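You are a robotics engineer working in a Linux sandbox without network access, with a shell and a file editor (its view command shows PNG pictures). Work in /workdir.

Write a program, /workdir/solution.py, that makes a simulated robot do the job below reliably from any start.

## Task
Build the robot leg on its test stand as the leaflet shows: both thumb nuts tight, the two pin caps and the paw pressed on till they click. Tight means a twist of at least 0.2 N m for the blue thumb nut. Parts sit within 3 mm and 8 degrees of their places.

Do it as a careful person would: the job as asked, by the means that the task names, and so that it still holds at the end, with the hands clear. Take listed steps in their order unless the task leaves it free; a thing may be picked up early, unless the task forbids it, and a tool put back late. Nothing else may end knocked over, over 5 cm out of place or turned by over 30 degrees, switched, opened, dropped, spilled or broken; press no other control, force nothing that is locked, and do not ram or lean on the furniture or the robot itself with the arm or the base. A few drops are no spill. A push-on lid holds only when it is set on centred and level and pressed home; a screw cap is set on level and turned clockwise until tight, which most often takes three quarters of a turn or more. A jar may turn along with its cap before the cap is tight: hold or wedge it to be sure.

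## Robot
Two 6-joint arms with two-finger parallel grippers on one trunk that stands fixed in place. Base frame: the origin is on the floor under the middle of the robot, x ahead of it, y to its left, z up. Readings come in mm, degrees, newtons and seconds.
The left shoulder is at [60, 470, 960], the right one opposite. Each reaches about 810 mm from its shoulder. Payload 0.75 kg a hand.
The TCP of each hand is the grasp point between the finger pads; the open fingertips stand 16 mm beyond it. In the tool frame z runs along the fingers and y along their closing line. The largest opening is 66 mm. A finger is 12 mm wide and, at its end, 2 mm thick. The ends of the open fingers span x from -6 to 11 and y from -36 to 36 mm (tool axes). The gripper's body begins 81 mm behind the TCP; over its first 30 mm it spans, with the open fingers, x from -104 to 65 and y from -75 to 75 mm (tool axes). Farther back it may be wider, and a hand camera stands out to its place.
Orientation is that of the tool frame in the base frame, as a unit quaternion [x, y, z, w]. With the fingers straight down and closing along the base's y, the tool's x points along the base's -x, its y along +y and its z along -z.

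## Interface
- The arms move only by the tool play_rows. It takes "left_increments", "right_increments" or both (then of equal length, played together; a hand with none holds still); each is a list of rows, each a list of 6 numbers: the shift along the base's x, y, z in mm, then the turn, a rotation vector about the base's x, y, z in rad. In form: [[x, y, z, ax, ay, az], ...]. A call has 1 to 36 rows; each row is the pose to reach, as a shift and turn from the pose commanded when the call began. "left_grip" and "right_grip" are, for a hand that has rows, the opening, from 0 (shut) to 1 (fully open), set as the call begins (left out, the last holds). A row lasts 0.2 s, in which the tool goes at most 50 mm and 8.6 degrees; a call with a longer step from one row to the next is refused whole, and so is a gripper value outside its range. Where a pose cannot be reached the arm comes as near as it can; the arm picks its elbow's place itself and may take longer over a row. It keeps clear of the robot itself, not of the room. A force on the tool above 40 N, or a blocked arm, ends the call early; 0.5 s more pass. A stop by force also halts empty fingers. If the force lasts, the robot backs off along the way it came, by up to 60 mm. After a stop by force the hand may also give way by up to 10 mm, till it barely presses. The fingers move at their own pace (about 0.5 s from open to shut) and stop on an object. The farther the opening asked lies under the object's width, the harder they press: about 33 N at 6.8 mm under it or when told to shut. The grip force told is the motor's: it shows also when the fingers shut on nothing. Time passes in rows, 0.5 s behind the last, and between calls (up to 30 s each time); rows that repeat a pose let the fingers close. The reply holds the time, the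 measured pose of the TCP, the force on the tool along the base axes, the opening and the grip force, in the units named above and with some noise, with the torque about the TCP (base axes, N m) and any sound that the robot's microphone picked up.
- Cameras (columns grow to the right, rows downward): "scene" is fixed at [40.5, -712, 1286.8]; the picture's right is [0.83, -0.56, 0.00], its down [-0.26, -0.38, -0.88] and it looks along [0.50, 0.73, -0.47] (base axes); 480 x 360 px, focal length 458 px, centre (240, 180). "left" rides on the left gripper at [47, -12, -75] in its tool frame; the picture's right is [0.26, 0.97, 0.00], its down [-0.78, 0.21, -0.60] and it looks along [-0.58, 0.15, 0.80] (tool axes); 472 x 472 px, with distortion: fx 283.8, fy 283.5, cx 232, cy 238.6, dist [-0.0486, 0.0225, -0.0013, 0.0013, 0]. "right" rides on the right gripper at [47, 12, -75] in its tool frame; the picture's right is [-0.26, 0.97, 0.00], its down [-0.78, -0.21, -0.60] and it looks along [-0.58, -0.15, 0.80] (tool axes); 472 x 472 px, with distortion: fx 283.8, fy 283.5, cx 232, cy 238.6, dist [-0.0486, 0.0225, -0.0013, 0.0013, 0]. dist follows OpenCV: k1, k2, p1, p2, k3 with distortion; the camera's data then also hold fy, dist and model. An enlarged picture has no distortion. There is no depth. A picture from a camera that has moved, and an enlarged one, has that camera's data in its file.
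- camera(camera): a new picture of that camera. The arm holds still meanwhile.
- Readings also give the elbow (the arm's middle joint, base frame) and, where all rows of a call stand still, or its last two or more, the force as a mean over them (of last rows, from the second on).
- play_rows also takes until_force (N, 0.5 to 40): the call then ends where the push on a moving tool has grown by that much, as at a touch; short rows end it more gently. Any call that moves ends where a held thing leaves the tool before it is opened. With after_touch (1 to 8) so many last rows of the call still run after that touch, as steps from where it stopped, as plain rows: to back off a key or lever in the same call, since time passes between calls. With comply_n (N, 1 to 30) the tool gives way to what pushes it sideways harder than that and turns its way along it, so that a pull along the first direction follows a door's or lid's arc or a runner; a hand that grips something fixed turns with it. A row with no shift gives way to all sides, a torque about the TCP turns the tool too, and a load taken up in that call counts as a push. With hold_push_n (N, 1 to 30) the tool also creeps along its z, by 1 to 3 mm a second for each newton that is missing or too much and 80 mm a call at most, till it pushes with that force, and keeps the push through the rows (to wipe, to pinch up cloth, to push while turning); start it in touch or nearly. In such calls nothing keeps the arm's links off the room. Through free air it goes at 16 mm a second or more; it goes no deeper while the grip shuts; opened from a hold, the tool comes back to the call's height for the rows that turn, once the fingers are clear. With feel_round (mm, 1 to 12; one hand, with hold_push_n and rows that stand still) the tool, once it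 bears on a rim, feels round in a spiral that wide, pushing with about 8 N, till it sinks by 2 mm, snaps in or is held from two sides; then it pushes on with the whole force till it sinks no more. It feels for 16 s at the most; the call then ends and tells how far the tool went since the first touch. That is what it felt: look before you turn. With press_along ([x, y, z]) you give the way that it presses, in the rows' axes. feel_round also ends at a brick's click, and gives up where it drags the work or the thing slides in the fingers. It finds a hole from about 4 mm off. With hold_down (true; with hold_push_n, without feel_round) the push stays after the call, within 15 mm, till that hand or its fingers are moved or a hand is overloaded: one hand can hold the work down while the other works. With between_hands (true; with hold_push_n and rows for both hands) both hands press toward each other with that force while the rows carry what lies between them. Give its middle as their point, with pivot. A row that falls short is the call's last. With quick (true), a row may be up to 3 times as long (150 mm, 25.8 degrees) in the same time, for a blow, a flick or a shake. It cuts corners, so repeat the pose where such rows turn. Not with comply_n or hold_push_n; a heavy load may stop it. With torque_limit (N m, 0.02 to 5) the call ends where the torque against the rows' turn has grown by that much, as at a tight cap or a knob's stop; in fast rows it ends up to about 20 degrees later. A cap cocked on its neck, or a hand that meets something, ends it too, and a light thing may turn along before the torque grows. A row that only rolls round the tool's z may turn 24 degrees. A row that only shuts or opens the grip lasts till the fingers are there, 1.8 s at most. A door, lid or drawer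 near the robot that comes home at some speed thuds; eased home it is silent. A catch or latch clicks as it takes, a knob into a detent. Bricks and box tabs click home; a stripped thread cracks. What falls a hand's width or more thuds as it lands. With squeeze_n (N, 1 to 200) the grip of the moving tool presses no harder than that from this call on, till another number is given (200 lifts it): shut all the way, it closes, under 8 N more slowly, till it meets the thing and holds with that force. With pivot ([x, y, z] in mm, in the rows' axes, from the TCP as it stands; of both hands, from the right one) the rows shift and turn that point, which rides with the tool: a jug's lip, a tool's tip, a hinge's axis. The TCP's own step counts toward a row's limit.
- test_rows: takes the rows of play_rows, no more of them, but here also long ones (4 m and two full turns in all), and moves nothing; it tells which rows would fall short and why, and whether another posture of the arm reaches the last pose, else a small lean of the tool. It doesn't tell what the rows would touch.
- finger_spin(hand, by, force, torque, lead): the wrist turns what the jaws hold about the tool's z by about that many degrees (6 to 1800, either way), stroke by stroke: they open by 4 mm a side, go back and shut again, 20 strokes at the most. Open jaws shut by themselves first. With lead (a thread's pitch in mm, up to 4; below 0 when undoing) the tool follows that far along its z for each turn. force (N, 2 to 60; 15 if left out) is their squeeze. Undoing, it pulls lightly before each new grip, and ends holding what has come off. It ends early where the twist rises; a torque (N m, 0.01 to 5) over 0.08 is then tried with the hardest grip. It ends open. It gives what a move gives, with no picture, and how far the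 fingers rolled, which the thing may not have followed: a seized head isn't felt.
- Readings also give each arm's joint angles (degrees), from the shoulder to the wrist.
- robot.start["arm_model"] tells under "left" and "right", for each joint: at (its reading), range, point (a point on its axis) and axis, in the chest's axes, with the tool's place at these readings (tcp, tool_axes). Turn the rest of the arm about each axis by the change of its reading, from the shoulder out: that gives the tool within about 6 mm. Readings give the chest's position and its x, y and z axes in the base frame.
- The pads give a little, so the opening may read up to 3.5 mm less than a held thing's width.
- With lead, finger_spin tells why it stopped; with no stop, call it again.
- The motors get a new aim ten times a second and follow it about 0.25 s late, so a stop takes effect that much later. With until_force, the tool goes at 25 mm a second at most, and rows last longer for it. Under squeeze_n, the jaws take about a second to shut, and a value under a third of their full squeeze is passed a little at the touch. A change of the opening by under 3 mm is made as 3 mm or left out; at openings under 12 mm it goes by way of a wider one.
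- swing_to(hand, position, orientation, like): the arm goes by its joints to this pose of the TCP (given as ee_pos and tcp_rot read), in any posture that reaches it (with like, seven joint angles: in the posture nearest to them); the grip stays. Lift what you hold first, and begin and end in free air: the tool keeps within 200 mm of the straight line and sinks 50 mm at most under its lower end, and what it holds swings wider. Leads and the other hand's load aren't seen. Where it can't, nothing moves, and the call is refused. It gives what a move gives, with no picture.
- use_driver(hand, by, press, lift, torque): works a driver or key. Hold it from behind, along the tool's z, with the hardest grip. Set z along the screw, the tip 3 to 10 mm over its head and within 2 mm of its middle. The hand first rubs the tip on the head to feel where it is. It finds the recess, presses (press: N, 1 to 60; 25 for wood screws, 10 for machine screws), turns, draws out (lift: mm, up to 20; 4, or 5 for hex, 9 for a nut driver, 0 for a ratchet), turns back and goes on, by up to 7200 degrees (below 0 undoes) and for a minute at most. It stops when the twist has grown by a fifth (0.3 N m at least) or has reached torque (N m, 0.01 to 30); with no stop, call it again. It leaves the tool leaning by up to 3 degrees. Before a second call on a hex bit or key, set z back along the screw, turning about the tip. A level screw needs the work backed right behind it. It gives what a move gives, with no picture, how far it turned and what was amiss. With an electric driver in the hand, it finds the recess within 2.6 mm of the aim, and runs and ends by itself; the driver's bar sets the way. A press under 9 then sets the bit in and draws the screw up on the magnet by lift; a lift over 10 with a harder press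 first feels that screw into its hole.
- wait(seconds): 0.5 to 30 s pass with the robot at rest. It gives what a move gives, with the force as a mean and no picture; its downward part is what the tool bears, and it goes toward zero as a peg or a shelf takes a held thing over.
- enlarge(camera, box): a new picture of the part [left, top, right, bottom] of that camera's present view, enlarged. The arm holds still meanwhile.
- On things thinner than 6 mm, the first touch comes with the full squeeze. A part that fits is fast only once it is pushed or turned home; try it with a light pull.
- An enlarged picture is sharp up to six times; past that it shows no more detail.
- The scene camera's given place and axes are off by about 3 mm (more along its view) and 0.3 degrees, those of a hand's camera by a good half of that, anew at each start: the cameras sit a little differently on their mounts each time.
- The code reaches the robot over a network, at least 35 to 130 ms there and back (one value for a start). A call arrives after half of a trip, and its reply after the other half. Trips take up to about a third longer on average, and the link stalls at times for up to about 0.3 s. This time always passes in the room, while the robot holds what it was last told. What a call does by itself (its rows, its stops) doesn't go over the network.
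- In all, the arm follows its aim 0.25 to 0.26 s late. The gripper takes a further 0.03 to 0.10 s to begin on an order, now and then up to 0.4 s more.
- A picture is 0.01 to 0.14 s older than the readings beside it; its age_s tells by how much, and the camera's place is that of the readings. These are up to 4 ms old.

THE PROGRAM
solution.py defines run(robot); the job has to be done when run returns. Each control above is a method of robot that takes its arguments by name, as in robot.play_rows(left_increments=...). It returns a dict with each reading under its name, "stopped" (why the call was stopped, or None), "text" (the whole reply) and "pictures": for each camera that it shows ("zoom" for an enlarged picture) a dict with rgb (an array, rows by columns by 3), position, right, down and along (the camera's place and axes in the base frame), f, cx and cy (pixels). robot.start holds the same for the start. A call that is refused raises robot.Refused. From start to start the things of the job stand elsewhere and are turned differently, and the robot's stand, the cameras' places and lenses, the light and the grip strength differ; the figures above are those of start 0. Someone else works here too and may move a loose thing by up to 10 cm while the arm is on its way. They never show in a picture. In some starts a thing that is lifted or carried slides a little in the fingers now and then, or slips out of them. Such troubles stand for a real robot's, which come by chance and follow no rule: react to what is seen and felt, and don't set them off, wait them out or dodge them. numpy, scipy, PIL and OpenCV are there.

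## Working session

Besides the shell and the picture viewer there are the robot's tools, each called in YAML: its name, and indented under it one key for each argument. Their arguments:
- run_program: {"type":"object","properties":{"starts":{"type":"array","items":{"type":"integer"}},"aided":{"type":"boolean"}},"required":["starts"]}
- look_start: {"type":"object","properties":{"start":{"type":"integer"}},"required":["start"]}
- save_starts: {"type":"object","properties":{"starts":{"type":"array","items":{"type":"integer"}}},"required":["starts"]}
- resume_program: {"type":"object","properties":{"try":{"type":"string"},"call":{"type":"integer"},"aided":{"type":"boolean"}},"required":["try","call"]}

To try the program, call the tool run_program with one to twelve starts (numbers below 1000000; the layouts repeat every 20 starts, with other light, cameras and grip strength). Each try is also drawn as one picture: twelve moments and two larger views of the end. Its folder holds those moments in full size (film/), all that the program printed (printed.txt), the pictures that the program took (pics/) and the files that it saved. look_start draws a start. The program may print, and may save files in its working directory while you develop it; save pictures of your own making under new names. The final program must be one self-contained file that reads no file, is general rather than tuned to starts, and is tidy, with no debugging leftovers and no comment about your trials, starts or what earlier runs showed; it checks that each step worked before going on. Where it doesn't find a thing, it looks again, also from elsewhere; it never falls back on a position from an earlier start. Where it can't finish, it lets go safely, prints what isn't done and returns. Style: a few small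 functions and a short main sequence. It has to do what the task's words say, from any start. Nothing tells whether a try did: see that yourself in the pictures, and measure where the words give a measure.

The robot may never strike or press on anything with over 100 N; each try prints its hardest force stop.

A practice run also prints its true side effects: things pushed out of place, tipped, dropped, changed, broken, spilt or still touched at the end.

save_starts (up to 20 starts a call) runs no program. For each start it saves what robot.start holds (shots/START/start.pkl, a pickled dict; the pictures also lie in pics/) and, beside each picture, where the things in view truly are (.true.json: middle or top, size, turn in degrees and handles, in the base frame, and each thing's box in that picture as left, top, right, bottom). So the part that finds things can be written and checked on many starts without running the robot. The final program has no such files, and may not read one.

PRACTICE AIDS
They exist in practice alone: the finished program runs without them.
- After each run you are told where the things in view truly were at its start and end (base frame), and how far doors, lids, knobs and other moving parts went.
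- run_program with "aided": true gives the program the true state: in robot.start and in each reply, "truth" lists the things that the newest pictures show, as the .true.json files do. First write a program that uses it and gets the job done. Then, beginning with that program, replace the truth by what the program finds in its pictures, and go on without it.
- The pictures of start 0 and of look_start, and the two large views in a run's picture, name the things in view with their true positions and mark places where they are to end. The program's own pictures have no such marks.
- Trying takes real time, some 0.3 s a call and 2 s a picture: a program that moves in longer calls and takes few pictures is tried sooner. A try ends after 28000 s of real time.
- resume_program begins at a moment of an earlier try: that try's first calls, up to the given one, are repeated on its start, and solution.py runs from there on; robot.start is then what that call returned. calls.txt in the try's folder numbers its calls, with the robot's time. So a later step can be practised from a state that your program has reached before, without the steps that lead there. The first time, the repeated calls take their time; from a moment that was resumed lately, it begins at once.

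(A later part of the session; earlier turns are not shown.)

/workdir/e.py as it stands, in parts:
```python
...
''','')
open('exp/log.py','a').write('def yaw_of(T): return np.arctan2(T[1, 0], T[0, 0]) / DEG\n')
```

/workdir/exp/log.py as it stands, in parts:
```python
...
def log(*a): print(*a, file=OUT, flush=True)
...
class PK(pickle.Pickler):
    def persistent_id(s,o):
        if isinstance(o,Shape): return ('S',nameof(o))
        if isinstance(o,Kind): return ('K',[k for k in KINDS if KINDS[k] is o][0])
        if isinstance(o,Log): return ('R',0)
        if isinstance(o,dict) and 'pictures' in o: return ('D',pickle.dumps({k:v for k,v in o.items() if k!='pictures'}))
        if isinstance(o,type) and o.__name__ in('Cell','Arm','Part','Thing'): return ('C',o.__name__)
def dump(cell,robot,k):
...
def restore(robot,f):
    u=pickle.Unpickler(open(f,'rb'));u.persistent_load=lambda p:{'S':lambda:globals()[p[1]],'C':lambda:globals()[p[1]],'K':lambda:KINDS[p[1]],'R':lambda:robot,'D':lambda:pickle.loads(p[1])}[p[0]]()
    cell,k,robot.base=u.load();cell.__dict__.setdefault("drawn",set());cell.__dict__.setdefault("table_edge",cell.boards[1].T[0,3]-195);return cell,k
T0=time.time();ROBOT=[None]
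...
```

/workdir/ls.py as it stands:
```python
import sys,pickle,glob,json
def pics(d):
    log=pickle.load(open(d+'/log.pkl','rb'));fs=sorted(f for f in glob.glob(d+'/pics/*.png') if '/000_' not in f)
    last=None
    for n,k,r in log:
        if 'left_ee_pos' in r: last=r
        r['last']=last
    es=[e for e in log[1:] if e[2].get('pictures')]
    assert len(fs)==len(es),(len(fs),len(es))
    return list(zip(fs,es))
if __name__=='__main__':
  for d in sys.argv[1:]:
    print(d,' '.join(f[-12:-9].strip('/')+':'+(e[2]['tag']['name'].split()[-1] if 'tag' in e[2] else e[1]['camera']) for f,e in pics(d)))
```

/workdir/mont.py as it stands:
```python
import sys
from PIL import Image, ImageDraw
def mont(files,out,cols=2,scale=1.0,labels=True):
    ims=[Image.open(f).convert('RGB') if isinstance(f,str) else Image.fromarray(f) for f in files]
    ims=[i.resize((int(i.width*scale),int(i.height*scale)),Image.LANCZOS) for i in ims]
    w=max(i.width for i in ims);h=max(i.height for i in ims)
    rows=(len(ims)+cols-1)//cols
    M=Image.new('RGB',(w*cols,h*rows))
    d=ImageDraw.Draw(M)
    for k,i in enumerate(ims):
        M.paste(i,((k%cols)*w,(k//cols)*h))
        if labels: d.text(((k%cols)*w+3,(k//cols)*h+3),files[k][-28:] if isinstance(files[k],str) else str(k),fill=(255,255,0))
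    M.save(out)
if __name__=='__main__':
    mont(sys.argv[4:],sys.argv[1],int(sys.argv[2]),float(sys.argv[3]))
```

run_program:
  starts: [140,141,142,143,144,145]

```text
start 140: the program ran to its end; ended at 748 s after 228 calls; force stops 0; side effects: none; picture: runs/040_start140/film.png
truly, at the start (base frame, mm): leg test stand middle [461.0, 93.0, 782.0], turned 134.0 degrees; dark thigh frame middle [396.0, 402.0, 776.0], turned -91.0 degrees; purple knee servo middle [420.0, -99.0, 773.0], turned 33.0 degrees; orange crank middle [543.0, -198.0, 761.0], turned -101.0 degrees; small knee bearing middle [411.0, -228.0, 754.0], turned -95.0 degrees; small knee bearing middle [556.0, -109.0, 754.0], turned 81.0 degrees; pale shin middle [586.0, 397.0, 765.0], turned -51.0 degrees; orange link rod middle [454.0, 401.0, 762.0], turned -91.0 degrees; aluminium spacer middle [495.0, -124.0, 761.0], turned 29.0 degrees; aluminium spacer middle [344.0, -158.0, 747.0], turned 90.0 degrees; white thigh cover middle [510.0, 401.0, 762.0], turned -91.0 degrees; white pin cap middle [487.0, -261.0, 756.0], turned -2.0 degrees; white pin cap middle [403.0, -312.0, 756.0], turned 71.0 degrees; blue thumb nut middle [658.0, -57.0, 747.0], turned -80.0 degrees; blue thumb nut middle [662.0, -259.0, 747.0], turned 18.0 degrees; black rubber paw middle [450.0, -329.0, 756.0], turned -151.0 degrees
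truly, at the end (base frame, mm): leg test stand middle [461.0, 93.0, 782.0], turned 134.0 degrees; dark thigh frame middle [476.0, 53.0, 795.0], turned 135.0 degrees; purple knee servo middle [393.0, -90.0, 761.0], turned -16.0 degrees; orange crank middle [543.0, -198.0, 761.0], turned -101.0 degrees; small knee bearing middle [411.0, -228.0, 754.0], turned -95.0 degrees; small knee bearing middle [556.0, -109.0, 754.0], turned 81.0 degrees; pale shin middle [586.0, 397.0, 765.0], turned -51.0 degrees; orange link rod middle [454.0, 401.0, 762.0], turned -91.0 degrees; aluminium spacer middle [495.0, -124.0, 761.0], turned 29.0 degrees; aluminium spacer middle [344.0, -158.0, 747.0], turned 90.0 degrees; white thigh cover middle [510.0, 401.0, 762.0], turned -91.0 degrees; white pin cap middle [487.0, -261.0, 756.0], turned -2.0 degrees; white pin cap middle [403.0, -312.0, 756.0], turned 71.0 degrees; blue thumb nut middle [648.0, -5.0, 747.0], turned -80.0 degrees; black rubber paw middle [450.0, -329.0, 756.0], turned -151.0 degrees; leg frame board middle [498.0, 400.0, 753.0], turned -91.0 degrees
Trying again: the right arm stopped: stopped in row 7 (right hand): the held thing left the tool; the commanded pose is now the measured one.
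Trying again: no way to grip the servo as it lay.
Trying again: no way to grip the servo as it lay.
Trying again: no way to grip the servo as it lay.
Trying again: no way to grip the servo as it lay.
Trying again: no way to grip the servo as it lay.
Giving up: the servo could not be fitted. Not fitted: servo, crank, bearing, shin, bearing, rod, cap, cap, spacer, spacer, cover, nut, nut, paw.

start 141: the program ran to its end; ended at 2858 s after 1065 calls; force stops 0; side effects: none; picture: runs/040_start141/film.png
truly, at the start (base frame, mm): leg test stand middle [477.0, 41.0, 782.0], turned -1.0 degrees; dark thigh frame middle [348.0, 420.0, 776.0], turned -94.0 degrees; purple knee servo middle [385.0, -98.0, 773.0], turned -143.0 degrees; orange crank middle [475.0, -144.0, 761.0], turned -58.0 degrees; small knee bearing middle [491.0, -213.0, 754.0], turned 115.0 degrees; small knee bearing middle [304.0, -62.0, 743.0], turned 165.0 degrees; pale shin middle [537.0, 403.0, 765.0], turned -54.0 degrees; orange link rod middle [406.0, 415.0, 762.0], turned -94.0 degrees; aluminium spacer middle [318.0, -249.0, 761.0], turned -108.0 degrees; aluminium spacer middle [470.0, -96.0, 761.0], turned 89.0 degrees; white thigh cover middle [462.0, 411.0, 762.0], turned -94.0 degrees; white pin cap middle [357.0, -172.0, 756.0], turned 108.0 degrees; white pin cap middle [319.0, -285.0, 756.0], turned -19.0 degrees; blue thumb nut middle [610.0, -64.0, 747.0], turned -162.0 degrees; blue thumb nut middle [562.0, -189.0, 758.0], turned -102.0 degrees; black rubber paw middle [495.0, -290.0, 760.0], turned 139.0 degrees
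truly, at the end (base frame, mm): leg test stand middle [477.0, 41.0, 782.0], turned -1.0 degrees; dark thigh frame middle [439.0, 59.0, 795.0], turned -1.0 degrees; purple knee servo middle [398.0, 60.0, 781.0], turned -1.0 degrees; orange crank middle [404.0, 72.0, 805.0], turned -2.0 degrees; small knee bearing middle [523.0, 58.0, 800.0], turned -31.0 degrees; pale shin middle [557.0, 35.0, 802.0], turned -2.0 degrees; orange link rod middle [455.0, 84.0, 806.0], turned 179.0 degrees; aluminium spacer middle [355.0, 61.0, 796.0], turned 115.0 degrees; aluminium spacer middle [463.0, 58.0, 796.0], turned 53.0 degrees; white thigh cover middle [439.0, 59.0, 809.0], turned -1.0 degrees; white pin cap middle [512.0, 83.0, 815.0], turned -84.0 degrees; white pin cap middle [397.0, 86.0, 815.0], turned -139.0 degrees; blue thumb nut middle [356.0, 61.0, 819.0], turned -162.0 degrees; blue thumb nut middle [463.0, 59.0, 819.0], turned -67.0 degrees; black rubber paw middle [598.0, -9.0, 812.0], turned 37.0 degrees; leg frame board middle [450.0, 412.0, 753.0], turned -94.0 degrees
Trying again: the bearing sits badly in the fingers.

start 142: the program ran to its end; ended at 3521 s after 1368 calls; force stops 0; side effects: none; picture: runs/040_start142/film.png
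truly, at the start (base frame, mm): leg test stand middle [469.0, 106.0, 782.0], turned -42.0 degrees; dark thigh frame middle [406.0, 434.0, 776.0], turned -97.0 degrees; purple knee servo middle [375.0, -156.0, 773.0], turned 159.0 degrees; orange crank middle [478.0, -230.0, 761.0], turned -8.0 degrees; small knee bearing middle [557.0, -130.0, 754.0], turned 56.0 degrees; small knee bearing middle [470.0, -72.0, 754.0], turned -118.0 degrees; pale shin middle [594.0, 409.0, 765.0], turned -57.0 degrees; orange link rod middle [464.0, 427.0, 762.0], turned -97.0 degrees; aluminium spacer middle [351.0, -201.0, 750.0], turned -53.0 degrees; aluminium spacer middle [376.0, -238.0, 761.0], turned 100.0 degrees; white thigh cover middle [519.0, 421.0, 762.0], turned -97.0 degrees; white pin cap middle [504.0, -163.0, 756.0], turned 49.0 degrees; white pin cap middle [341.0, -293.0, 745.0], turned -89.0 degrees; blue thumb nut middle [660.0, -115.0, 747.0], turned -135.0 degrees; blue thumb nut middle [571.0, -258.0, 758.0], turned -85.0 degrees; black rubber paw middle [422.0, -327.0, 756.0], turned -143.0 degrees
truly, at the end (base frame, mm): leg test stand middle [466.0, 110.0, 782.0], turned -42.0 degrees; dark thigh frame middle [448.0, 149.0, 795.0], turned -42.0 degrees; purple knee servo middle [417.0, 176.0, 781.0], turned -42.0 degrees; orange crank middle [429.0, 181.0, 805.0], turned -40.0 degrees; pale shin middle [522.0, 54.0, 802.0], turned -42.0 degrees; orange link rod middle [475.0, 158.0, 806.0], turned -41.0 degrees; aluminium spacer middle [386.0, 204.0, 796.0], turned 83.0 degrees; aluminium spacer middle [466.0, 133.0, 796.0], turned 26.0 degrees; white thigh cover middle [448.0, 148.0, 809.0], turned -42.0 degrees; white pin cap middle [432.0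, 196.0, 815.0], turned 53.0 degrees; white pin cap middle [518.0, 120.0, 815.0], turned 70.0 degrees; blue thumb nut middle [386.0, 204.0, 819.0], turned -10.0 degrees; blue thumb nut middle [466.0, 133.0, 819.0], turned 109.0 degrees; black rubber paw middle [525.0, -6.0, 812.0], turned 12.0 degrees; leg frame board middle [507.0, 422.0, 753.0], turned -97.0 degrees
Trying again: the left arm stopped: stopped in row 7 (left hand): the held thing left the tool; the commanded pose is now the measured one.
Trying again: no way to grip the nut as it lay.

start 143: the program ran to its end; ended at 3893 s after 1524 calls; force stops 0; side effects: none; picture: runs/040_start143/film.png
truly, at the start (base frame, mm): leg test stand middle [471.0, 171.0, 782.0], turned -172.0 degrees; dark thigh frame middle [399.0, 452.0, 776.0], turned -98.0 degrees; purple knee servo middle [530.0, -199.0, 773.0], turned 37.0 degrees; orange crank middle [397.0, 26.0, 750.0], turned 58.0 degrees; small knee bearing middle [360.0, -188.0, 750.0], turned 119.0 degrees; small knee bearing middle [367.0, -146.0, 754.0], turned 7.0 degrees; pale shin middle [587.0, 423.0, 765.0], turned -58.0 degrees; orange link rod middle [457.0, 443.0, 762.0], turned -98.0 degrees; aluminium spacer middle [485.0, -67.0, 761.0], turned -133.0 degrees; aluminium spacer middle [419.0, -125.0, 761.0], turned -116.0 degrees; white thigh cover middle [512.0, 436.0, 762.0], turned -98.0 degrees; white pin cap middle [372.0, -81.0, 756.0], turned -44.0 degrees; white pin cap middle [552.0, -251.0, 756.0], turned 32.0 degrees; blue thumb nut middle [622.0, -84.0, 758.0], turned 91.0 degrees; blue thumb nut middle [610.0, -248.0, 758.0], turned -4.0 degrees; black rubber paw middle [370.0, -250.0, 760.0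], turned 135.0 degrees
truly, at the end (base frame, mm): leg test stand middle [472.0, 171.0, 782.0], turned -172.0 degrees; dark thigh frame middle [512.0, 159.0, 795.0], turned -172.0 degrees; purple knee servo middle [553.0, 164.0, 781.0], turned -172.0 degrees; orange crank middle [549.0, 152.0, 805.0], turned -173.0 degrees; pale shin middle [392.0, 164.0, 802.0], turned -172.0 degrees; orange link rod middle [501.0, 131.0, 806.0], turned 8.0 degrees; aluminium spacer middle [595.0, 171.0, 796.0], turned -121.0 degrees; white thigh cover middle [512.0, 159.0, 809.0], turned -172.0 degrees; white pin cap middle [558.0, 139.0, 815.0], turned -18.0 degrees; blue thumb nut middle [595.0, 170.0, 819.0], turned 143.0 degrees; blue thumb nut middle [489.0, 156.0, 819.0], turned 35.0 degrees; black rubber paw middle [345.0, 201.0, 812.0], turned 6.0 degrees; leg frame board middle [500.0, 437.0, 753.0], turned -98.0 degrees
Trying again: the bearing does not find its guides.
Trying again: the bearing does not find its guides.
Trying again: the bearing does not find its guides.

start 144: the program ran to its end; ended at 3265 s after 1280 calls; force stops 0; side effects: none; picture: runs/040_start144/film.png
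truly, at the start (base frame, mm): leg test stand middle [470.0, 60.0, 782.0], turned -86.0 degrees; dark thigh frame middle [351.0, 363.0, 776.0], turned -93.0 degrees; purple knee servo middle [380.0, -218.0, 773.0], turned -167.0 degrees; orange crank middle [374.0, -264.0, 761.0], turned -87.0 degrees; small knee bearing middle [492.0, -307.0, 754.0], turned -158.0 degrees; small knee bearing middle [341.0, -112.0, 743.0], turned -8.0 degrees; pale shin middle [540.0, 351.0, 765.0], turned -53.0 degrees; orange link rod middle [409.0, 359.0, 762.0], turned -93.0 degrees; aluminium spacer middle [383.0, -110.0, 747.0], turned 7.0 degrees; aluminium spacer middle [363.0, -77.0, 750.0], turned 113.0 degrees; white thigh cover middle [465.0, 357.0, 762.0], turned -93.0 degrees; white pin cap middle [495.0, -265.0, 756.0], turned -98.0 degrees; white pin cap middle [470.0, -355.0, 756.0], turned 109.0 degrees; blue thumb nut middle [595.0, -97.0, 747.0], turned -83.0 degrees; blue thumb nut middle [529.0, -151.0, 758.0], turned 95.0 degrees; black rubber paw middle [385.0, -328.0, 760.0], turned 61.0 degrees
truly, at the end (base frame, mm): leg test stand middle [466.0, 60.0, 782.0], turned -80.0 degrees; dark thigh frame middle [476.0, 100.0, 795.0], turned -79.0 degrees; purple knee servo middle [469.0, 141.0, 781.0], turned -79.0 degrees; small knee bearing middle [492.0, 18.0, 800.0], turned 150.0 degrees; pale shin middle [476.0, -19.0, 802.0], turned -81.0 degrees; orange link rod middle [505.0, 91.0, 806.0], turned 101.0 degrees; aluminium spacer middle [481.0, 77.0, 796.0], turned 94.0 degrees; aluminium spacer middle [462.0, 182.0, 796.0], turned -74.0 degrees; white thigh cover middle [477.0, 101.0, 809.0], turned -79.0 degrees; white pin cap middle [515.0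, 34.0, 815.0], turned -125.0 degrees; white pin cap middle [494.0, 147.0, 815.0], turned 10.0 degrees; blue thumb nut middle [461.0, 183.0, 819.0], turned -4.0 degrees; blue thumb nut middle [480.0, 77.0, 819.0], turned 22.0 degrees; black rubber paw middle [440.0, -68.0, 812.0], turned 106.0 degrees; leg frame board middle [452.0, 357.0, 753.0], turned -93.0 degrees
Trying again: the left arm stopped: stopped in row 8 (left hand): the held thing left the tool; the commanded pose is now the measured one.
Trying again: the shin sits badly in the fingers.
Trying again: the left arm stopped: stopped in row 29 (left hand): the held thing left the tool; the commanded pose is now the measured one.

start 145: the program ran to its end; ended at 3157 s after 1191 calls; force stops 0; side effects: none; picture: runs/040_start145/film.png
truly, at the start (base frame, mm): leg test stand middle [505.0, 104.0, 782.0], turned -89.0 degrees; dark thigh frame middle [406.0, 431.0, 776.0], turned -100.0 degrees; purple knee servo middle [368.0, -187.0, 773.0], turned 176.0 degrees; orange crank middle [428.0, -260.0, 761.0], turned 0.0 degrees; small knee bearing middle [351.0, -59.0, 743.0], turned 138.0 degrees; small knee bearing middle [474.0, -105.0, 754.0], turned 26.0 degrees; pale shin middle [593.0, 395.0, 765.0], turned -60.0 degrees; orange link rod middle [463.0, 420.0, 762.0], turned -100.0 degrees; aluminium spacer middle [553.0, -48.0, 747.0], turned -176.0 degrees; aluminium spacer middle [563.0, -256.0, 761.0], turned -40.0 degrees; white thigh cover middle [519.0, 411.0, 762.0], turned -100.0 degrees; white pin cap middle [523.0, -205.0, 756.0], turned 176.0 degrees; white pin cap middle [549.0, -301.0, 756.0], turned -56.0 degrees; blue thumb nut middle [673.0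, -144.0, 747.0], turned 72.0 degrees; blue thumb nut middle [659.0, -259.0, 747.0], turned -19.0 degrees; black rubber paw middle [483.0, -330.0, 755.0], turned 27.0 degrees
truly, at the end (base frame, mm): leg test stand middle [504.0, 105.0, 782.0], turned -88.0 degrees; dark thigh frame middle [519.0, 145.0, 795.0], turned -89.0 degrees; purple knee servo middle [518.0, 186.0, 781.0], turned -88.0 degrees; small knee bearing middle [522.0, 61.0, 789.0], turned -179.0 degrees; small knee bearing middle [522.0, 61.0, 800.0], turned 121.0 degrees; pale shin middle [502.0, 26.0, 802.0], turned -87.0 degrees; orange link rod middle [545.0, 132.0, 806.0], turned 92.0 degrees; aluminium spacer middle [520.0, 121.0, 796.0], turned 114.0 degrees; white thigh cover middle [519.0, 144.0, 809.0], turned -88.0 degrees; white pin cap middle [547.0, 75.0, 815.0], turned -179.0 degrees; white pin cap middle [543.0, 189.0, 815.0], turned -121.0 degrees; blue thumb nut middle [517.0, 228.0, 819.0], turned -59.0 degrees; blue thumb nut middle [520.0, 121.0, 819.0], turned 2.0 degrees; black rubber paw middle [462.0, -18.0, 812.0], turned 153.0 degrees; leg frame board middle [507.0, 413.0, 753.0], turned -100.0 degrees
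```

View /workdir/runs/040_start140/film.png

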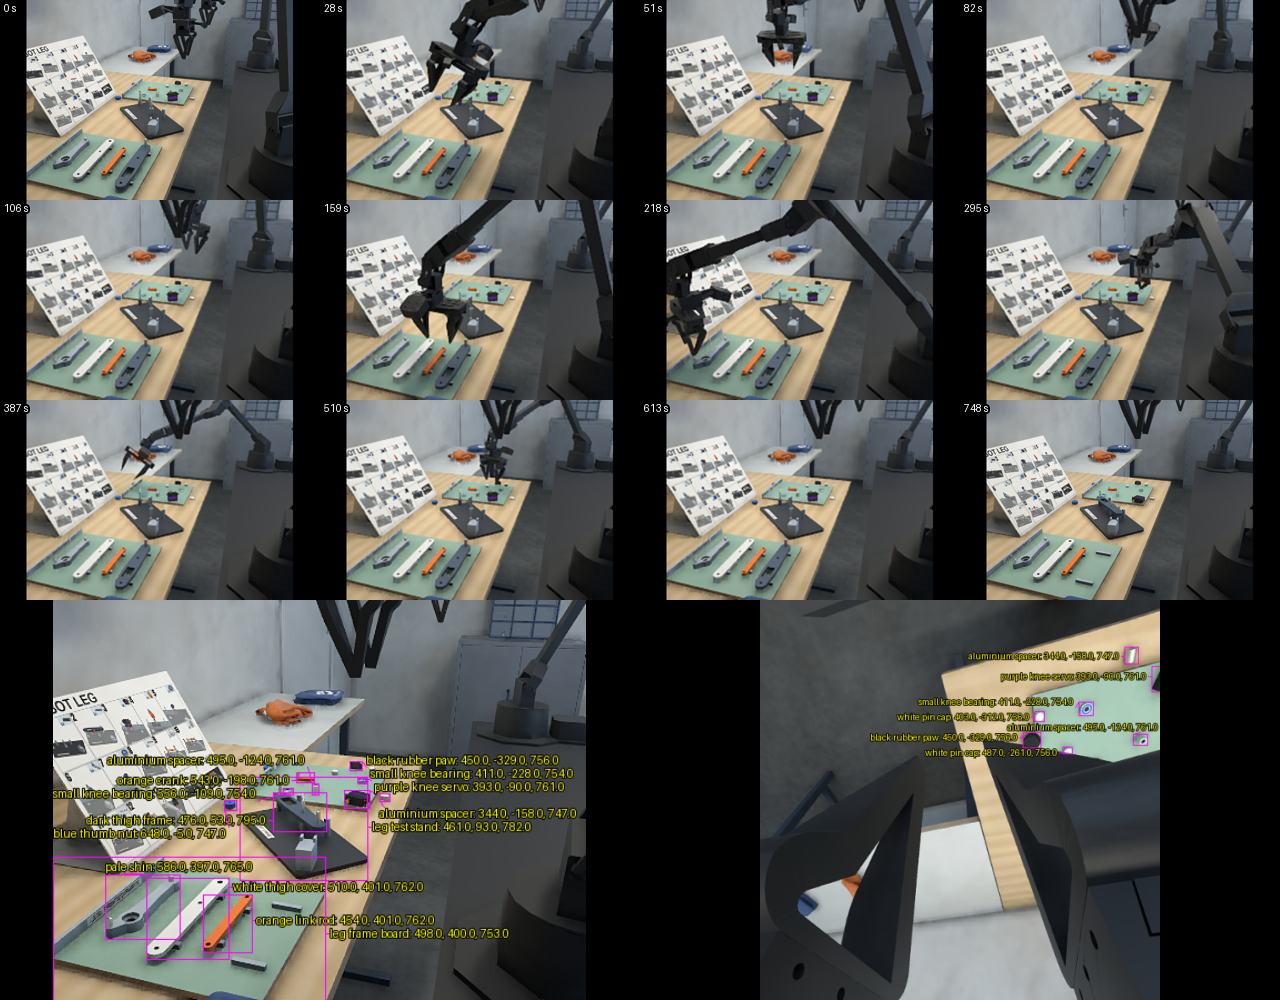

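```bash
cd /workdir && ls runs/040_start140 runs/040_start140/pics | head -30; ls runs/040_start140/pics | tail -20; grep -n "left the tool" runs/040_start140/calls.txt | cut -c1-200; cat off.py t13.py
```

```text
runs/040_start140:
calls.txt
film
film.png
pics
printed.txt
solution.py

runs/040_start140/pics:
000_left.json
000_left.png
000_right.json
000_right.png
000_scene.json
000_scene.png
005_zoom.json
005_zoom.png
009_zoom.json
009_zoom.png
015_zoom.json
015_zoom.png
019_zoom.json
019_zoom.png
023_zoom.json
023_zoom.png
028_zoom.json
028_zoom.png
032_zoom.json
032_zoom.png
036_zoom.json
201_zoom.json
201_zoom.png
212_zoom.json
212_zoom.png
215_zoom.json
215_zoom.png
216_zoom.json
216_zoom.png
217_zoom.json
217_zoom.png
234_zoom.json
234_zoom.png
238_zoom.json
238_zoom.png
242_zoom.json
242_zoom.png
258_zoom.json
258_zoom.png
263_zoom.json
263_zoom.png
import glob,json,pickle,time,sys
from PIL import Image
from ls import pics
from mont import mont
exec(''.join(open(f).read() for f in sorted(glob.glob('/workdir/src/*.py'))))
np.set_printoptions(precision=2,suppress=True,linewidth=200)
def load(f):
    c=json.load(open(f[:-4]+'.json'));c['rgb']=np.array(Image.open(f).convert('RGB'));return c
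SH=dict(stand=STAND,frame=FRAME,rod=ROD,cover=COVER,shin=SHIN,servo=SERVO,crank=CRANK,bearing=BEARING,spacer=SPACER,cap=CAP,nut=NUT,paw=PAW)
def truthpose(t):
    sh=SH[t['name'].split()[-1]];R=rot(Z*t['yaw']*DEG);return pose(np.array(t['centre'])-R@sh.middle,R)
def draw(view,items,s=2):
    im=cv2.resize(view.rgb,None,fx=s,fy=s,interpolation=cv2.INTER_CUBIC)
    for k,(sh,T) in enumerate(items):
        e=Edges(view,sh,T,.5,[(a,b,-.1) for j,(a,b) in enumerate(items) if j!=k],most=3000)
        if not len(e.index): continue
        m,w,_=e.match(T,.15)
        for u,ww in zip(e.pixels,w): cv2.circle(im,tuple(np.round((u*s+(s-1)/2)*16).astype(int)),12,(0,255,0) if ww>.25 else (255,0,0),-1,cv2.LINE_AA,4)
    return im
def replay(d):
    log=pickle.load(open(d+'/log.pkl','rb'))
    class Rb: start=log[0][2]
    arms={s:Arm(Rb,s) for s in('left','right')};views=[]
    for f,(n,k,r) in pics(d):
        a=arms[k['camera']];a.note(r['last']);v=View(load(f),a);v.file=f;v.box=k['box'];views.append(v)
    return log,arms,views
def survey(d,full=True):
    log,arms,views=replay(d);E,L=pickle.load(open(d+'/cal.pkl','rb'))
    big=[v for v in views if v.box[2]-v.box[0]>400]
    for a,e in zip(arms.values(),E): a.errors=e;a.green=board_green([v for v in big if v.arm is a])
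    for v in views: v.place()
    return log,arms,big if full else views,L
def ortho(views,T,x0,x1,y0,y1,res):
    ys,xs=np.mgrid[y1:y0:-res,x0:x1:res];P=apply(T,np.stack([xs,ys,0*xs],-1));L=[]
    for v in views:
        u=v.project(P)[0].astype('f4');im=cv2.remap(v.rgb,u,None,cv2.INTER_LINEAR).astype('f4');m=cv2.remap((colour_map(v)>=0).astype('u1'),u,None,cv2.INTER_NEAREST);im[m==0]=np.nan;L.append(im)
    import warnings;warnings.simplefilter('ignore')
    return np.nan_to_num(np.nanmedian(L,0)).astype('u1')
def unpack(d):
    v=View.__new__(View);v.__dict__.update(d);v.rgb=cv2.imdecode(d['jpg'],1);v.blurred={};v.colours=None
    class A: green=d['green']
    v.arm=A;v.screens=[(globals()[a],b,c) for a,b,c in d['screens']];return v
def fitpkl(f):
    n,T,vs,*g=pickle.load(open(f,'rb'));return globals()[n],T,[unpack(d) for d in vs],(g or [None])[0]
def log(*a): pass
def state(d,k=0):
    class R: pass
    u=pickle.Unpickler(open(f'{d}/state{k}.pkl','rb'));u.persistent_load=lambda p:{'S':lambda:globals()[p[1]],'C':lambda:globals()[p[1]],'K':lambda:KINDS[p[1]],'R':lambda:R,'D':lambda:pickle.loads(p[1])}[p[0]]()
    return u.load()[0]
def runviews(d,cell,a=0,b=16):
    V=[]
    for f,(n,k,r) in pics(d)[a:b]:
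        arm=cell.arms[k['camera']=='right'];arm.opening=r['last'][arm.side+'_opening'];V.append(View(load(f),arm))
    return V
from off import *
import off
off.log=print
for d,k,e in (('035_start89',7,248),('037_start113',0,348),('037_start113',1,348),('037_start113',2,348),('037_start113',4,348)):
  try:
    c=state('runs/'+d,min(k,2) if '113' in d else k);c.table_edge=e;c.drawn=set();s=LEAFLET_STEPS[k];p=[p for p in c.parts if p.name==s.name and p.place is None][-1 if k!=7 else 0]
    t=time.time();r=c.route(p,c.stand.T@s.place,6);print(time.time()-t)
  except Trouble as e: print(e)
```

```bash
cd /workdir && ./mk full && python mont.py v/a.png 2 0.8 runs/040_start140/pics/258_zoom.png runs/040_start140/pics/263_zoom.png
```

```text
(no output)
```

View /workdir/v/a.png

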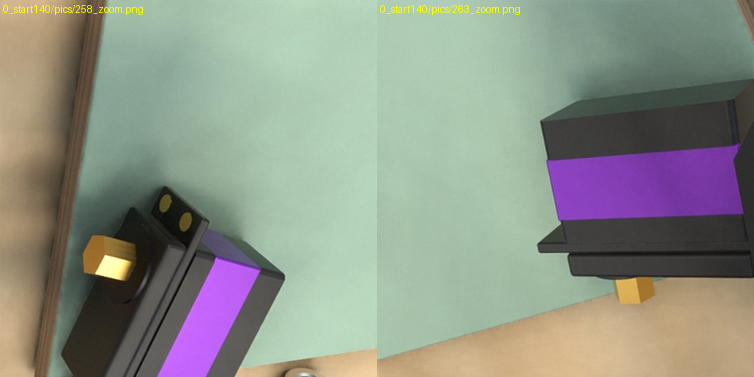

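run_program:
  starts: [140,143]
  aided: true

```text
start 140: the program ran to its end; ended at 648 s after 181 calls; force stops 0; side effects: none; picture: runs/041_start140/film.png
truly, at the start (base frame, mm): leg test stand middle [461.0, 93.0, 782.0], turned 134.0 degrees; dark thigh frame middle [396.0, 402.0, 776.0], turned -91.0 degrees; purple knee servo middle [420.0, -99.0, 773.0], turned 33.0 degrees; orange crank middle [543.0, -198.0, 761.0], turned -101.0 degrees; small knee bearing middle [411.0, -228.0, 754.0], turned -95.0 degrees; small knee bearing middle [556.0, -109.0, 754.0], turned 81.0 degrees; pale shin middle [586.0, 397.0, 765.0], turned -51.0 degrees; orange link rod middle [454.0, 401.0, 762.0], turned -91.0 degrees; aluminium spacer middle [495.0, -124.0, 761.0], turned 29.0 degrees; aluminium spacer middle [344.0, -158.0, 747.0], turned 90.0 degrees; white thigh cover middle [510.0, 401.0, 762.0], turned -91.0 degrees; white pin cap middle [487.0, -261.0, 756.0], turned -2.0 degrees; white pin cap middle [403.0, -312.0, 756.0], turned 71.0 degrees; blue thumb nut middle [658.0, -57.0, 747.0], turned -80.0 degrees; blue thumb nut middle [662.0, -259.0, 747.0], turned 18.0 degrees; black rubber paw middle [450.0, -329.0, 756.0], turned -151.0 degrees
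truly, at the end (base frame, mm): leg test stand middle [461.0, 93.0, 782.0], turned 134.0 degrees; dark thigh frame middle [396.0, 402.0, 776.0], turned -91.0 degrees; purple knee servo middle [420.0, -99.0, 773.0], turned 33.0 degrees; orange crank middle [543.0, -198.0, 761.0], turned -101.0 degrees; small knee bearing middle [411.0, -228.0, 754.0], turned -95.0 degrees; small knee bearing middle [556.0, -109.0, 754.0], turned 81.0 degrees; pale shin middle [586.0, 397.0, 765.0], turned -51.0 degrees; orange link rod middle [454.0, 401.0, 762.0], turned -91.0 degrees; aluminium spacer middle [495.0, -124.0, 761.0], turned 29.0 degrees; aluminium spacer middle [344.0, -158.0, 747.0], turned 90.0 degrees; white thigh cover middle [510.0, 401.0, 762.0], turned -91.0 degrees; white pin cap middle [403.0, -312.0, 756.0], turned 71.0 degrees; blue thumb nut middle [658.0, -57.0, 747.0], turned -80.0 degrees; blue thumb nut middle [743.0, -240.0, 747.0], turned 17.0 degrees; black rubber paw middle [450.0, -329.0, 756.0], turned -151.0 degrees; leg frame board middle [498.0, 400.0, 753.0], turned -91.0 degrees
CRASH

start 143: the program ran to its end; ended at 566 s after 163 calls; force stops 0; side effects: none; picture: runs/041_start143/film.png
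truly, at the start (base frame, mm): leg test stand middle [471.0, 171.0, 782.0], turned -172.0 degrees; dark thigh frame middle [399.0, 452.0, 776.0], turned -98.0 degrees; purple knee servo middle [530.0, -199.0, 773.0], turned 37.0 degrees; orange crank middle [397.0, 26.0, 750.0], turned 58.0 degrees; small knee bearing middle [360.0, -188.0, 750.0], turned 119.0 degrees; small knee bearing middle [367.0, -146.0, 754.0], turned 7.0 degrees; pale shin middle [587.0, 423.0, 765.0], turned -58.0 degrees; orange link rod middle [457.0, 443.0, 762.0], turned -98.0 degrees; aluminium spacer middle [485.0, -67.0, 761.0], turned -133.0 degrees; aluminium spacer middle [419.0, -125.0, 761.0], turned -116.0 degrees; white thigh cover middle [512.0, 436.0, 762.0], turned -98.0 degrees; white pin cap middle [372.0, -81.0, 756.0], turned -44.0 degrees; white pin cap middle [552.0, -251.0, 756.0], turned 32.0 degrees; blue thumb nut middle [622.0, -84.0, 758.0], turned 91.0 degrees; blue thumb nut middle [610.0, -248.0, 758.0], turned -4.0 degrees; black rubber paw middle [370.0, -250.0, 760.0], turned 135.0 degrees
truly, at the end (base frame, mm): leg test stand middle [471.0, 171.0, 782.0], turned -172.0 degrees; dark thigh frame middle [399.0, 452.0, 776.0], turned -98.0 degrees; purple knee servo middle [530.0, -199.0, 773.0], turned 37.0 degrees; orange crank middle [397.0, 26.0, 750.0], turned 58.0 degrees; small knee bearing middle [360.0, -188.0, 750.0], turned 119.0 degrees; small knee bearing middle [367.0, -146.0, 754.0], turned 7.0 degrees; pale shin middle [587.0, 423.0, 765.0], turned -58.0 degrees; orange link rod middle [457.0, 443.0, 762.0], turned -98.0 degrees; aluminium spacer middle [485.0, -67.0, 761.0], turned -133.0 degrees; aluminium spacer middle [419.0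, -125.0, 761.0], turned -116.0 degrees; white thigh cover middle [512.0, 436.0, 762.0], turned -98.0 degrees; white pin cap middle [372.0, -81.0, 756.0], turned -44.0 degrees; white pin cap middle [552.0, -251.0, 756.0], turned 32.0 degrees; blue thumb nut middle [622.0, -84.0, 758.0], turned 91.0 degrees; blue thumb nut middle [610.0, -248.0, 758.0], turned -4.0 degrees; black rubber paw middle [370.0, -250.0, 760.0], turned 135.0 degrees
CRASH
```

```bash
cd /workdir && tail -5 runs/041_start140/out.txt | cut -c1-200; python - <<'EOF'
s=open('exp/log.py').read()
s=s.replace("        if isinstance(o,Log): return ('R',0)\n","        if isinstance(o,Log): return ('R',0)\n        if isinstance(o,tuple) and len(o)==5 and o[0] is Trouble: return ('K','nut')\n")
s=s.replace('cell.__dict__.setdefault("drawn",set());','cell.__dict__.setdefault("drawn",set());cell.setbacks=Trouble,robot.Refused,ValueError,IndexError,cv2.error;')
open('exp/log.py','w').write(s)
EOF
./mk full
```

```text
  File "solution.py", line 1758, in dump
    call=len(robot.log)-1+robot.base;PK(open(f'state{k}.pkl','wb')).dump((cell,k,call));log('STATE',k,'call',call,'t',round(time.time()-T0),'cpu',round(time.process_time()))
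                                     ~~~~~~~~~~~~~~~~~~~~~~~~~~~~~~~~~~~^^^^^^^^^^^^^^^
_pickle.PicklingError: Can't pickle <class '<run_path>.Trouble'>: import of module '<run_path>' failed
```

run_program:
  starts: [140,143]
  aided: true

```text
start 140: the program ran to its end; ended at 2841 s after 1069 calls; force stops 0; side effects: none; picture: runs/042_start140/film.png
truly, at the start (base frame, mm): leg test stand middle [461.0, 93.0, 782.0], turned 134.0 degrees; dark thigh frame middle [396.0, 402.0, 776.0], turned -91.0 degrees; purple knee servo middle [420.0, -99.0, 773.0], turned 33.0 degrees; orange crank middle [543.0, -198.0, 761.0], turned -101.0 degrees; small knee bearing middle [411.0, -228.0, 754.0], turned -95.0 degrees; small knee bearing middle [556.0, -109.0, 754.0], turned 81.0 degrees; pale shin middle [586.0, 397.0, 765.0], turned -51.0 degrees; orange link rod middle [454.0, 401.0, 762.0], turned -91.0 degrees; aluminium spacer middle [495.0, -124.0, 761.0], turned 29.0 degrees; aluminium spacer middle [344.0, -158.0, 747.0], turned 90.0 degrees; white thigh cover middle [510.0, 401.0, 762.0], turned -91.0 degrees; white pin cap middle [487.0, -261.0, 756.0], turned -2.0 degrees; white pin cap middle [403.0, -312.0, 756.0], turned 71.0 degrees; blue thumb nut middle [658.0, -57.0, 747.0], turned -80.0 degrees; blue thumb nut middle [662.0, -259.0, 747.0], turned 18.0 degrees; black rubber paw middle [450.0, -329.0, 756.0], turned -151.0 degrees
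truly, at the end (base frame, mm): leg test stand middle [461.0, 93.0, 782.0], turned 135.0 degrees; dark thigh frame middle [476.0, 54.0, 795.0], turned 135.0 degrees; purple knee servo middle [505.0, 25.0, 781.0], turned 134.0 degrees; pale shin middle [409.0, 153.0, 802.0], turned 134.0 degrees; orange link rod middle [447.0, 47.0, 806.0], turned 135.0 degrees; white thigh cover middle [476.0, 54.0, 809.0], turned 134.0 degrees; white pin cap middle [407.0, 88.0, 815.0], turned -141.0 degrees; white pin cap middle [488.0, 6.0, 815.0], turned -80.0 degrees; blue thumb nut middle [459.0, 70.0, 819.0], turned -165.0 degrees; blue thumb nut middle [535.0, -6.0, 819.0], turned 4.0 degrees; black rubber paw middle [410.0, 214.0, 812.0], turned -141.0 degrees; leg frame board middle [498.0, 400.0, 753.0], turned -91.0 degrees

start 143: the program ran to its end; ended at 3636 s after 1430 calls; force stops 0; side effects: none; picture: runs/042_start143/film.png
truly, at the start (base frame, mm): leg test stand middle [471.0, 171.0, 782.0], turned -172.0 degrees; dark thigh frame middle [399.0, 452.0, 776.0], turned -98.0 degrees; purple knee servo middle [530.0, -199.0, 773.0], turned 37.0 degrees; orange crank middle [397.0, 26.0, 750.0], turned 58.0 degrees; small knee bearing middle [360.0, -188.0, 750.0], turned 119.0 degrees; small knee bearing middle [367.0, -146.0, 754.0], turned 7.0 degrees; pale shin middle [587.0, 423.0, 765.0], turned -58.0 degrees; orange link rod middle [457.0, 443.0, 762.0], turned -98.0 degrees; aluminium spacer middle [485.0, -67.0, 761.0], turned -133.0 degrees; aluminium spacer middle [419.0, -125.0, 761.0], turned -116.0 degrees; white thigh cover middle [512.0, 436.0, 762.0], turned -98.0 degrees; white pin cap middle [372.0, -81.0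, 756.0], turned -44.0 degrees; white pin cap middle [552.0, -251.0, 756.0], turned 32.0 degrees; blue thumb nut middle [622.0, -84.0, 758.0], turned 91.0 degrees; blue thumb nut middle [610.0, -248.0, 758.0], turned -4.0 degrees; black rubber paw middle [370.0, -250.0, 760.0], turned 135.0 degrees
truly, at the end (base frame, mm): leg test stand middle [472.0, 170.0, 782.0], turned -172.0 degrees; dark thigh frame middle [512.0, 159.0, 795.0], turned -172.0 degrees; purple knee servo middle [553.0, 165.0, 781.0], turned -172.0 degrees; orange crank middle [549.0, 153.0, 805.0], turned -173.0 degrees; pale shin middle [392.0, 165.0, 802.0], turned -173.0 degrees; orange link rod middle [501.0, 132.0, 806.0], turned 7.0 degrees; aluminium spacer middle [489.0, 156.0, 796.0], turned 166.0 degrees; white thigh cover middle [513.0, 159.0, 809.0], turned -173.0 degrees; white pin cap middle [558.0, 140.0, 815.0], turned -21.0 degrees; white pin cap middle [443.0, 125.0, 815.0], turned -126.0 degrees; blue thumb nut middle [595.0, 170.0, 819.0], turned 145.0 degrees; blue thumb nut middle [489.0, 156.0, 819.0], turned 54.0 degrees; black rubber paw middle [345.0, 203.0, 812.0], turned 177.0 degrees; leg frame board middle [500.0, 437.0, 753.0], turned -98.0 degrees
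Trying again: the bearing does not find its guides.
Trying again: the bearing does not find its guides.
Trying again: the paw is no longer where it was.
```

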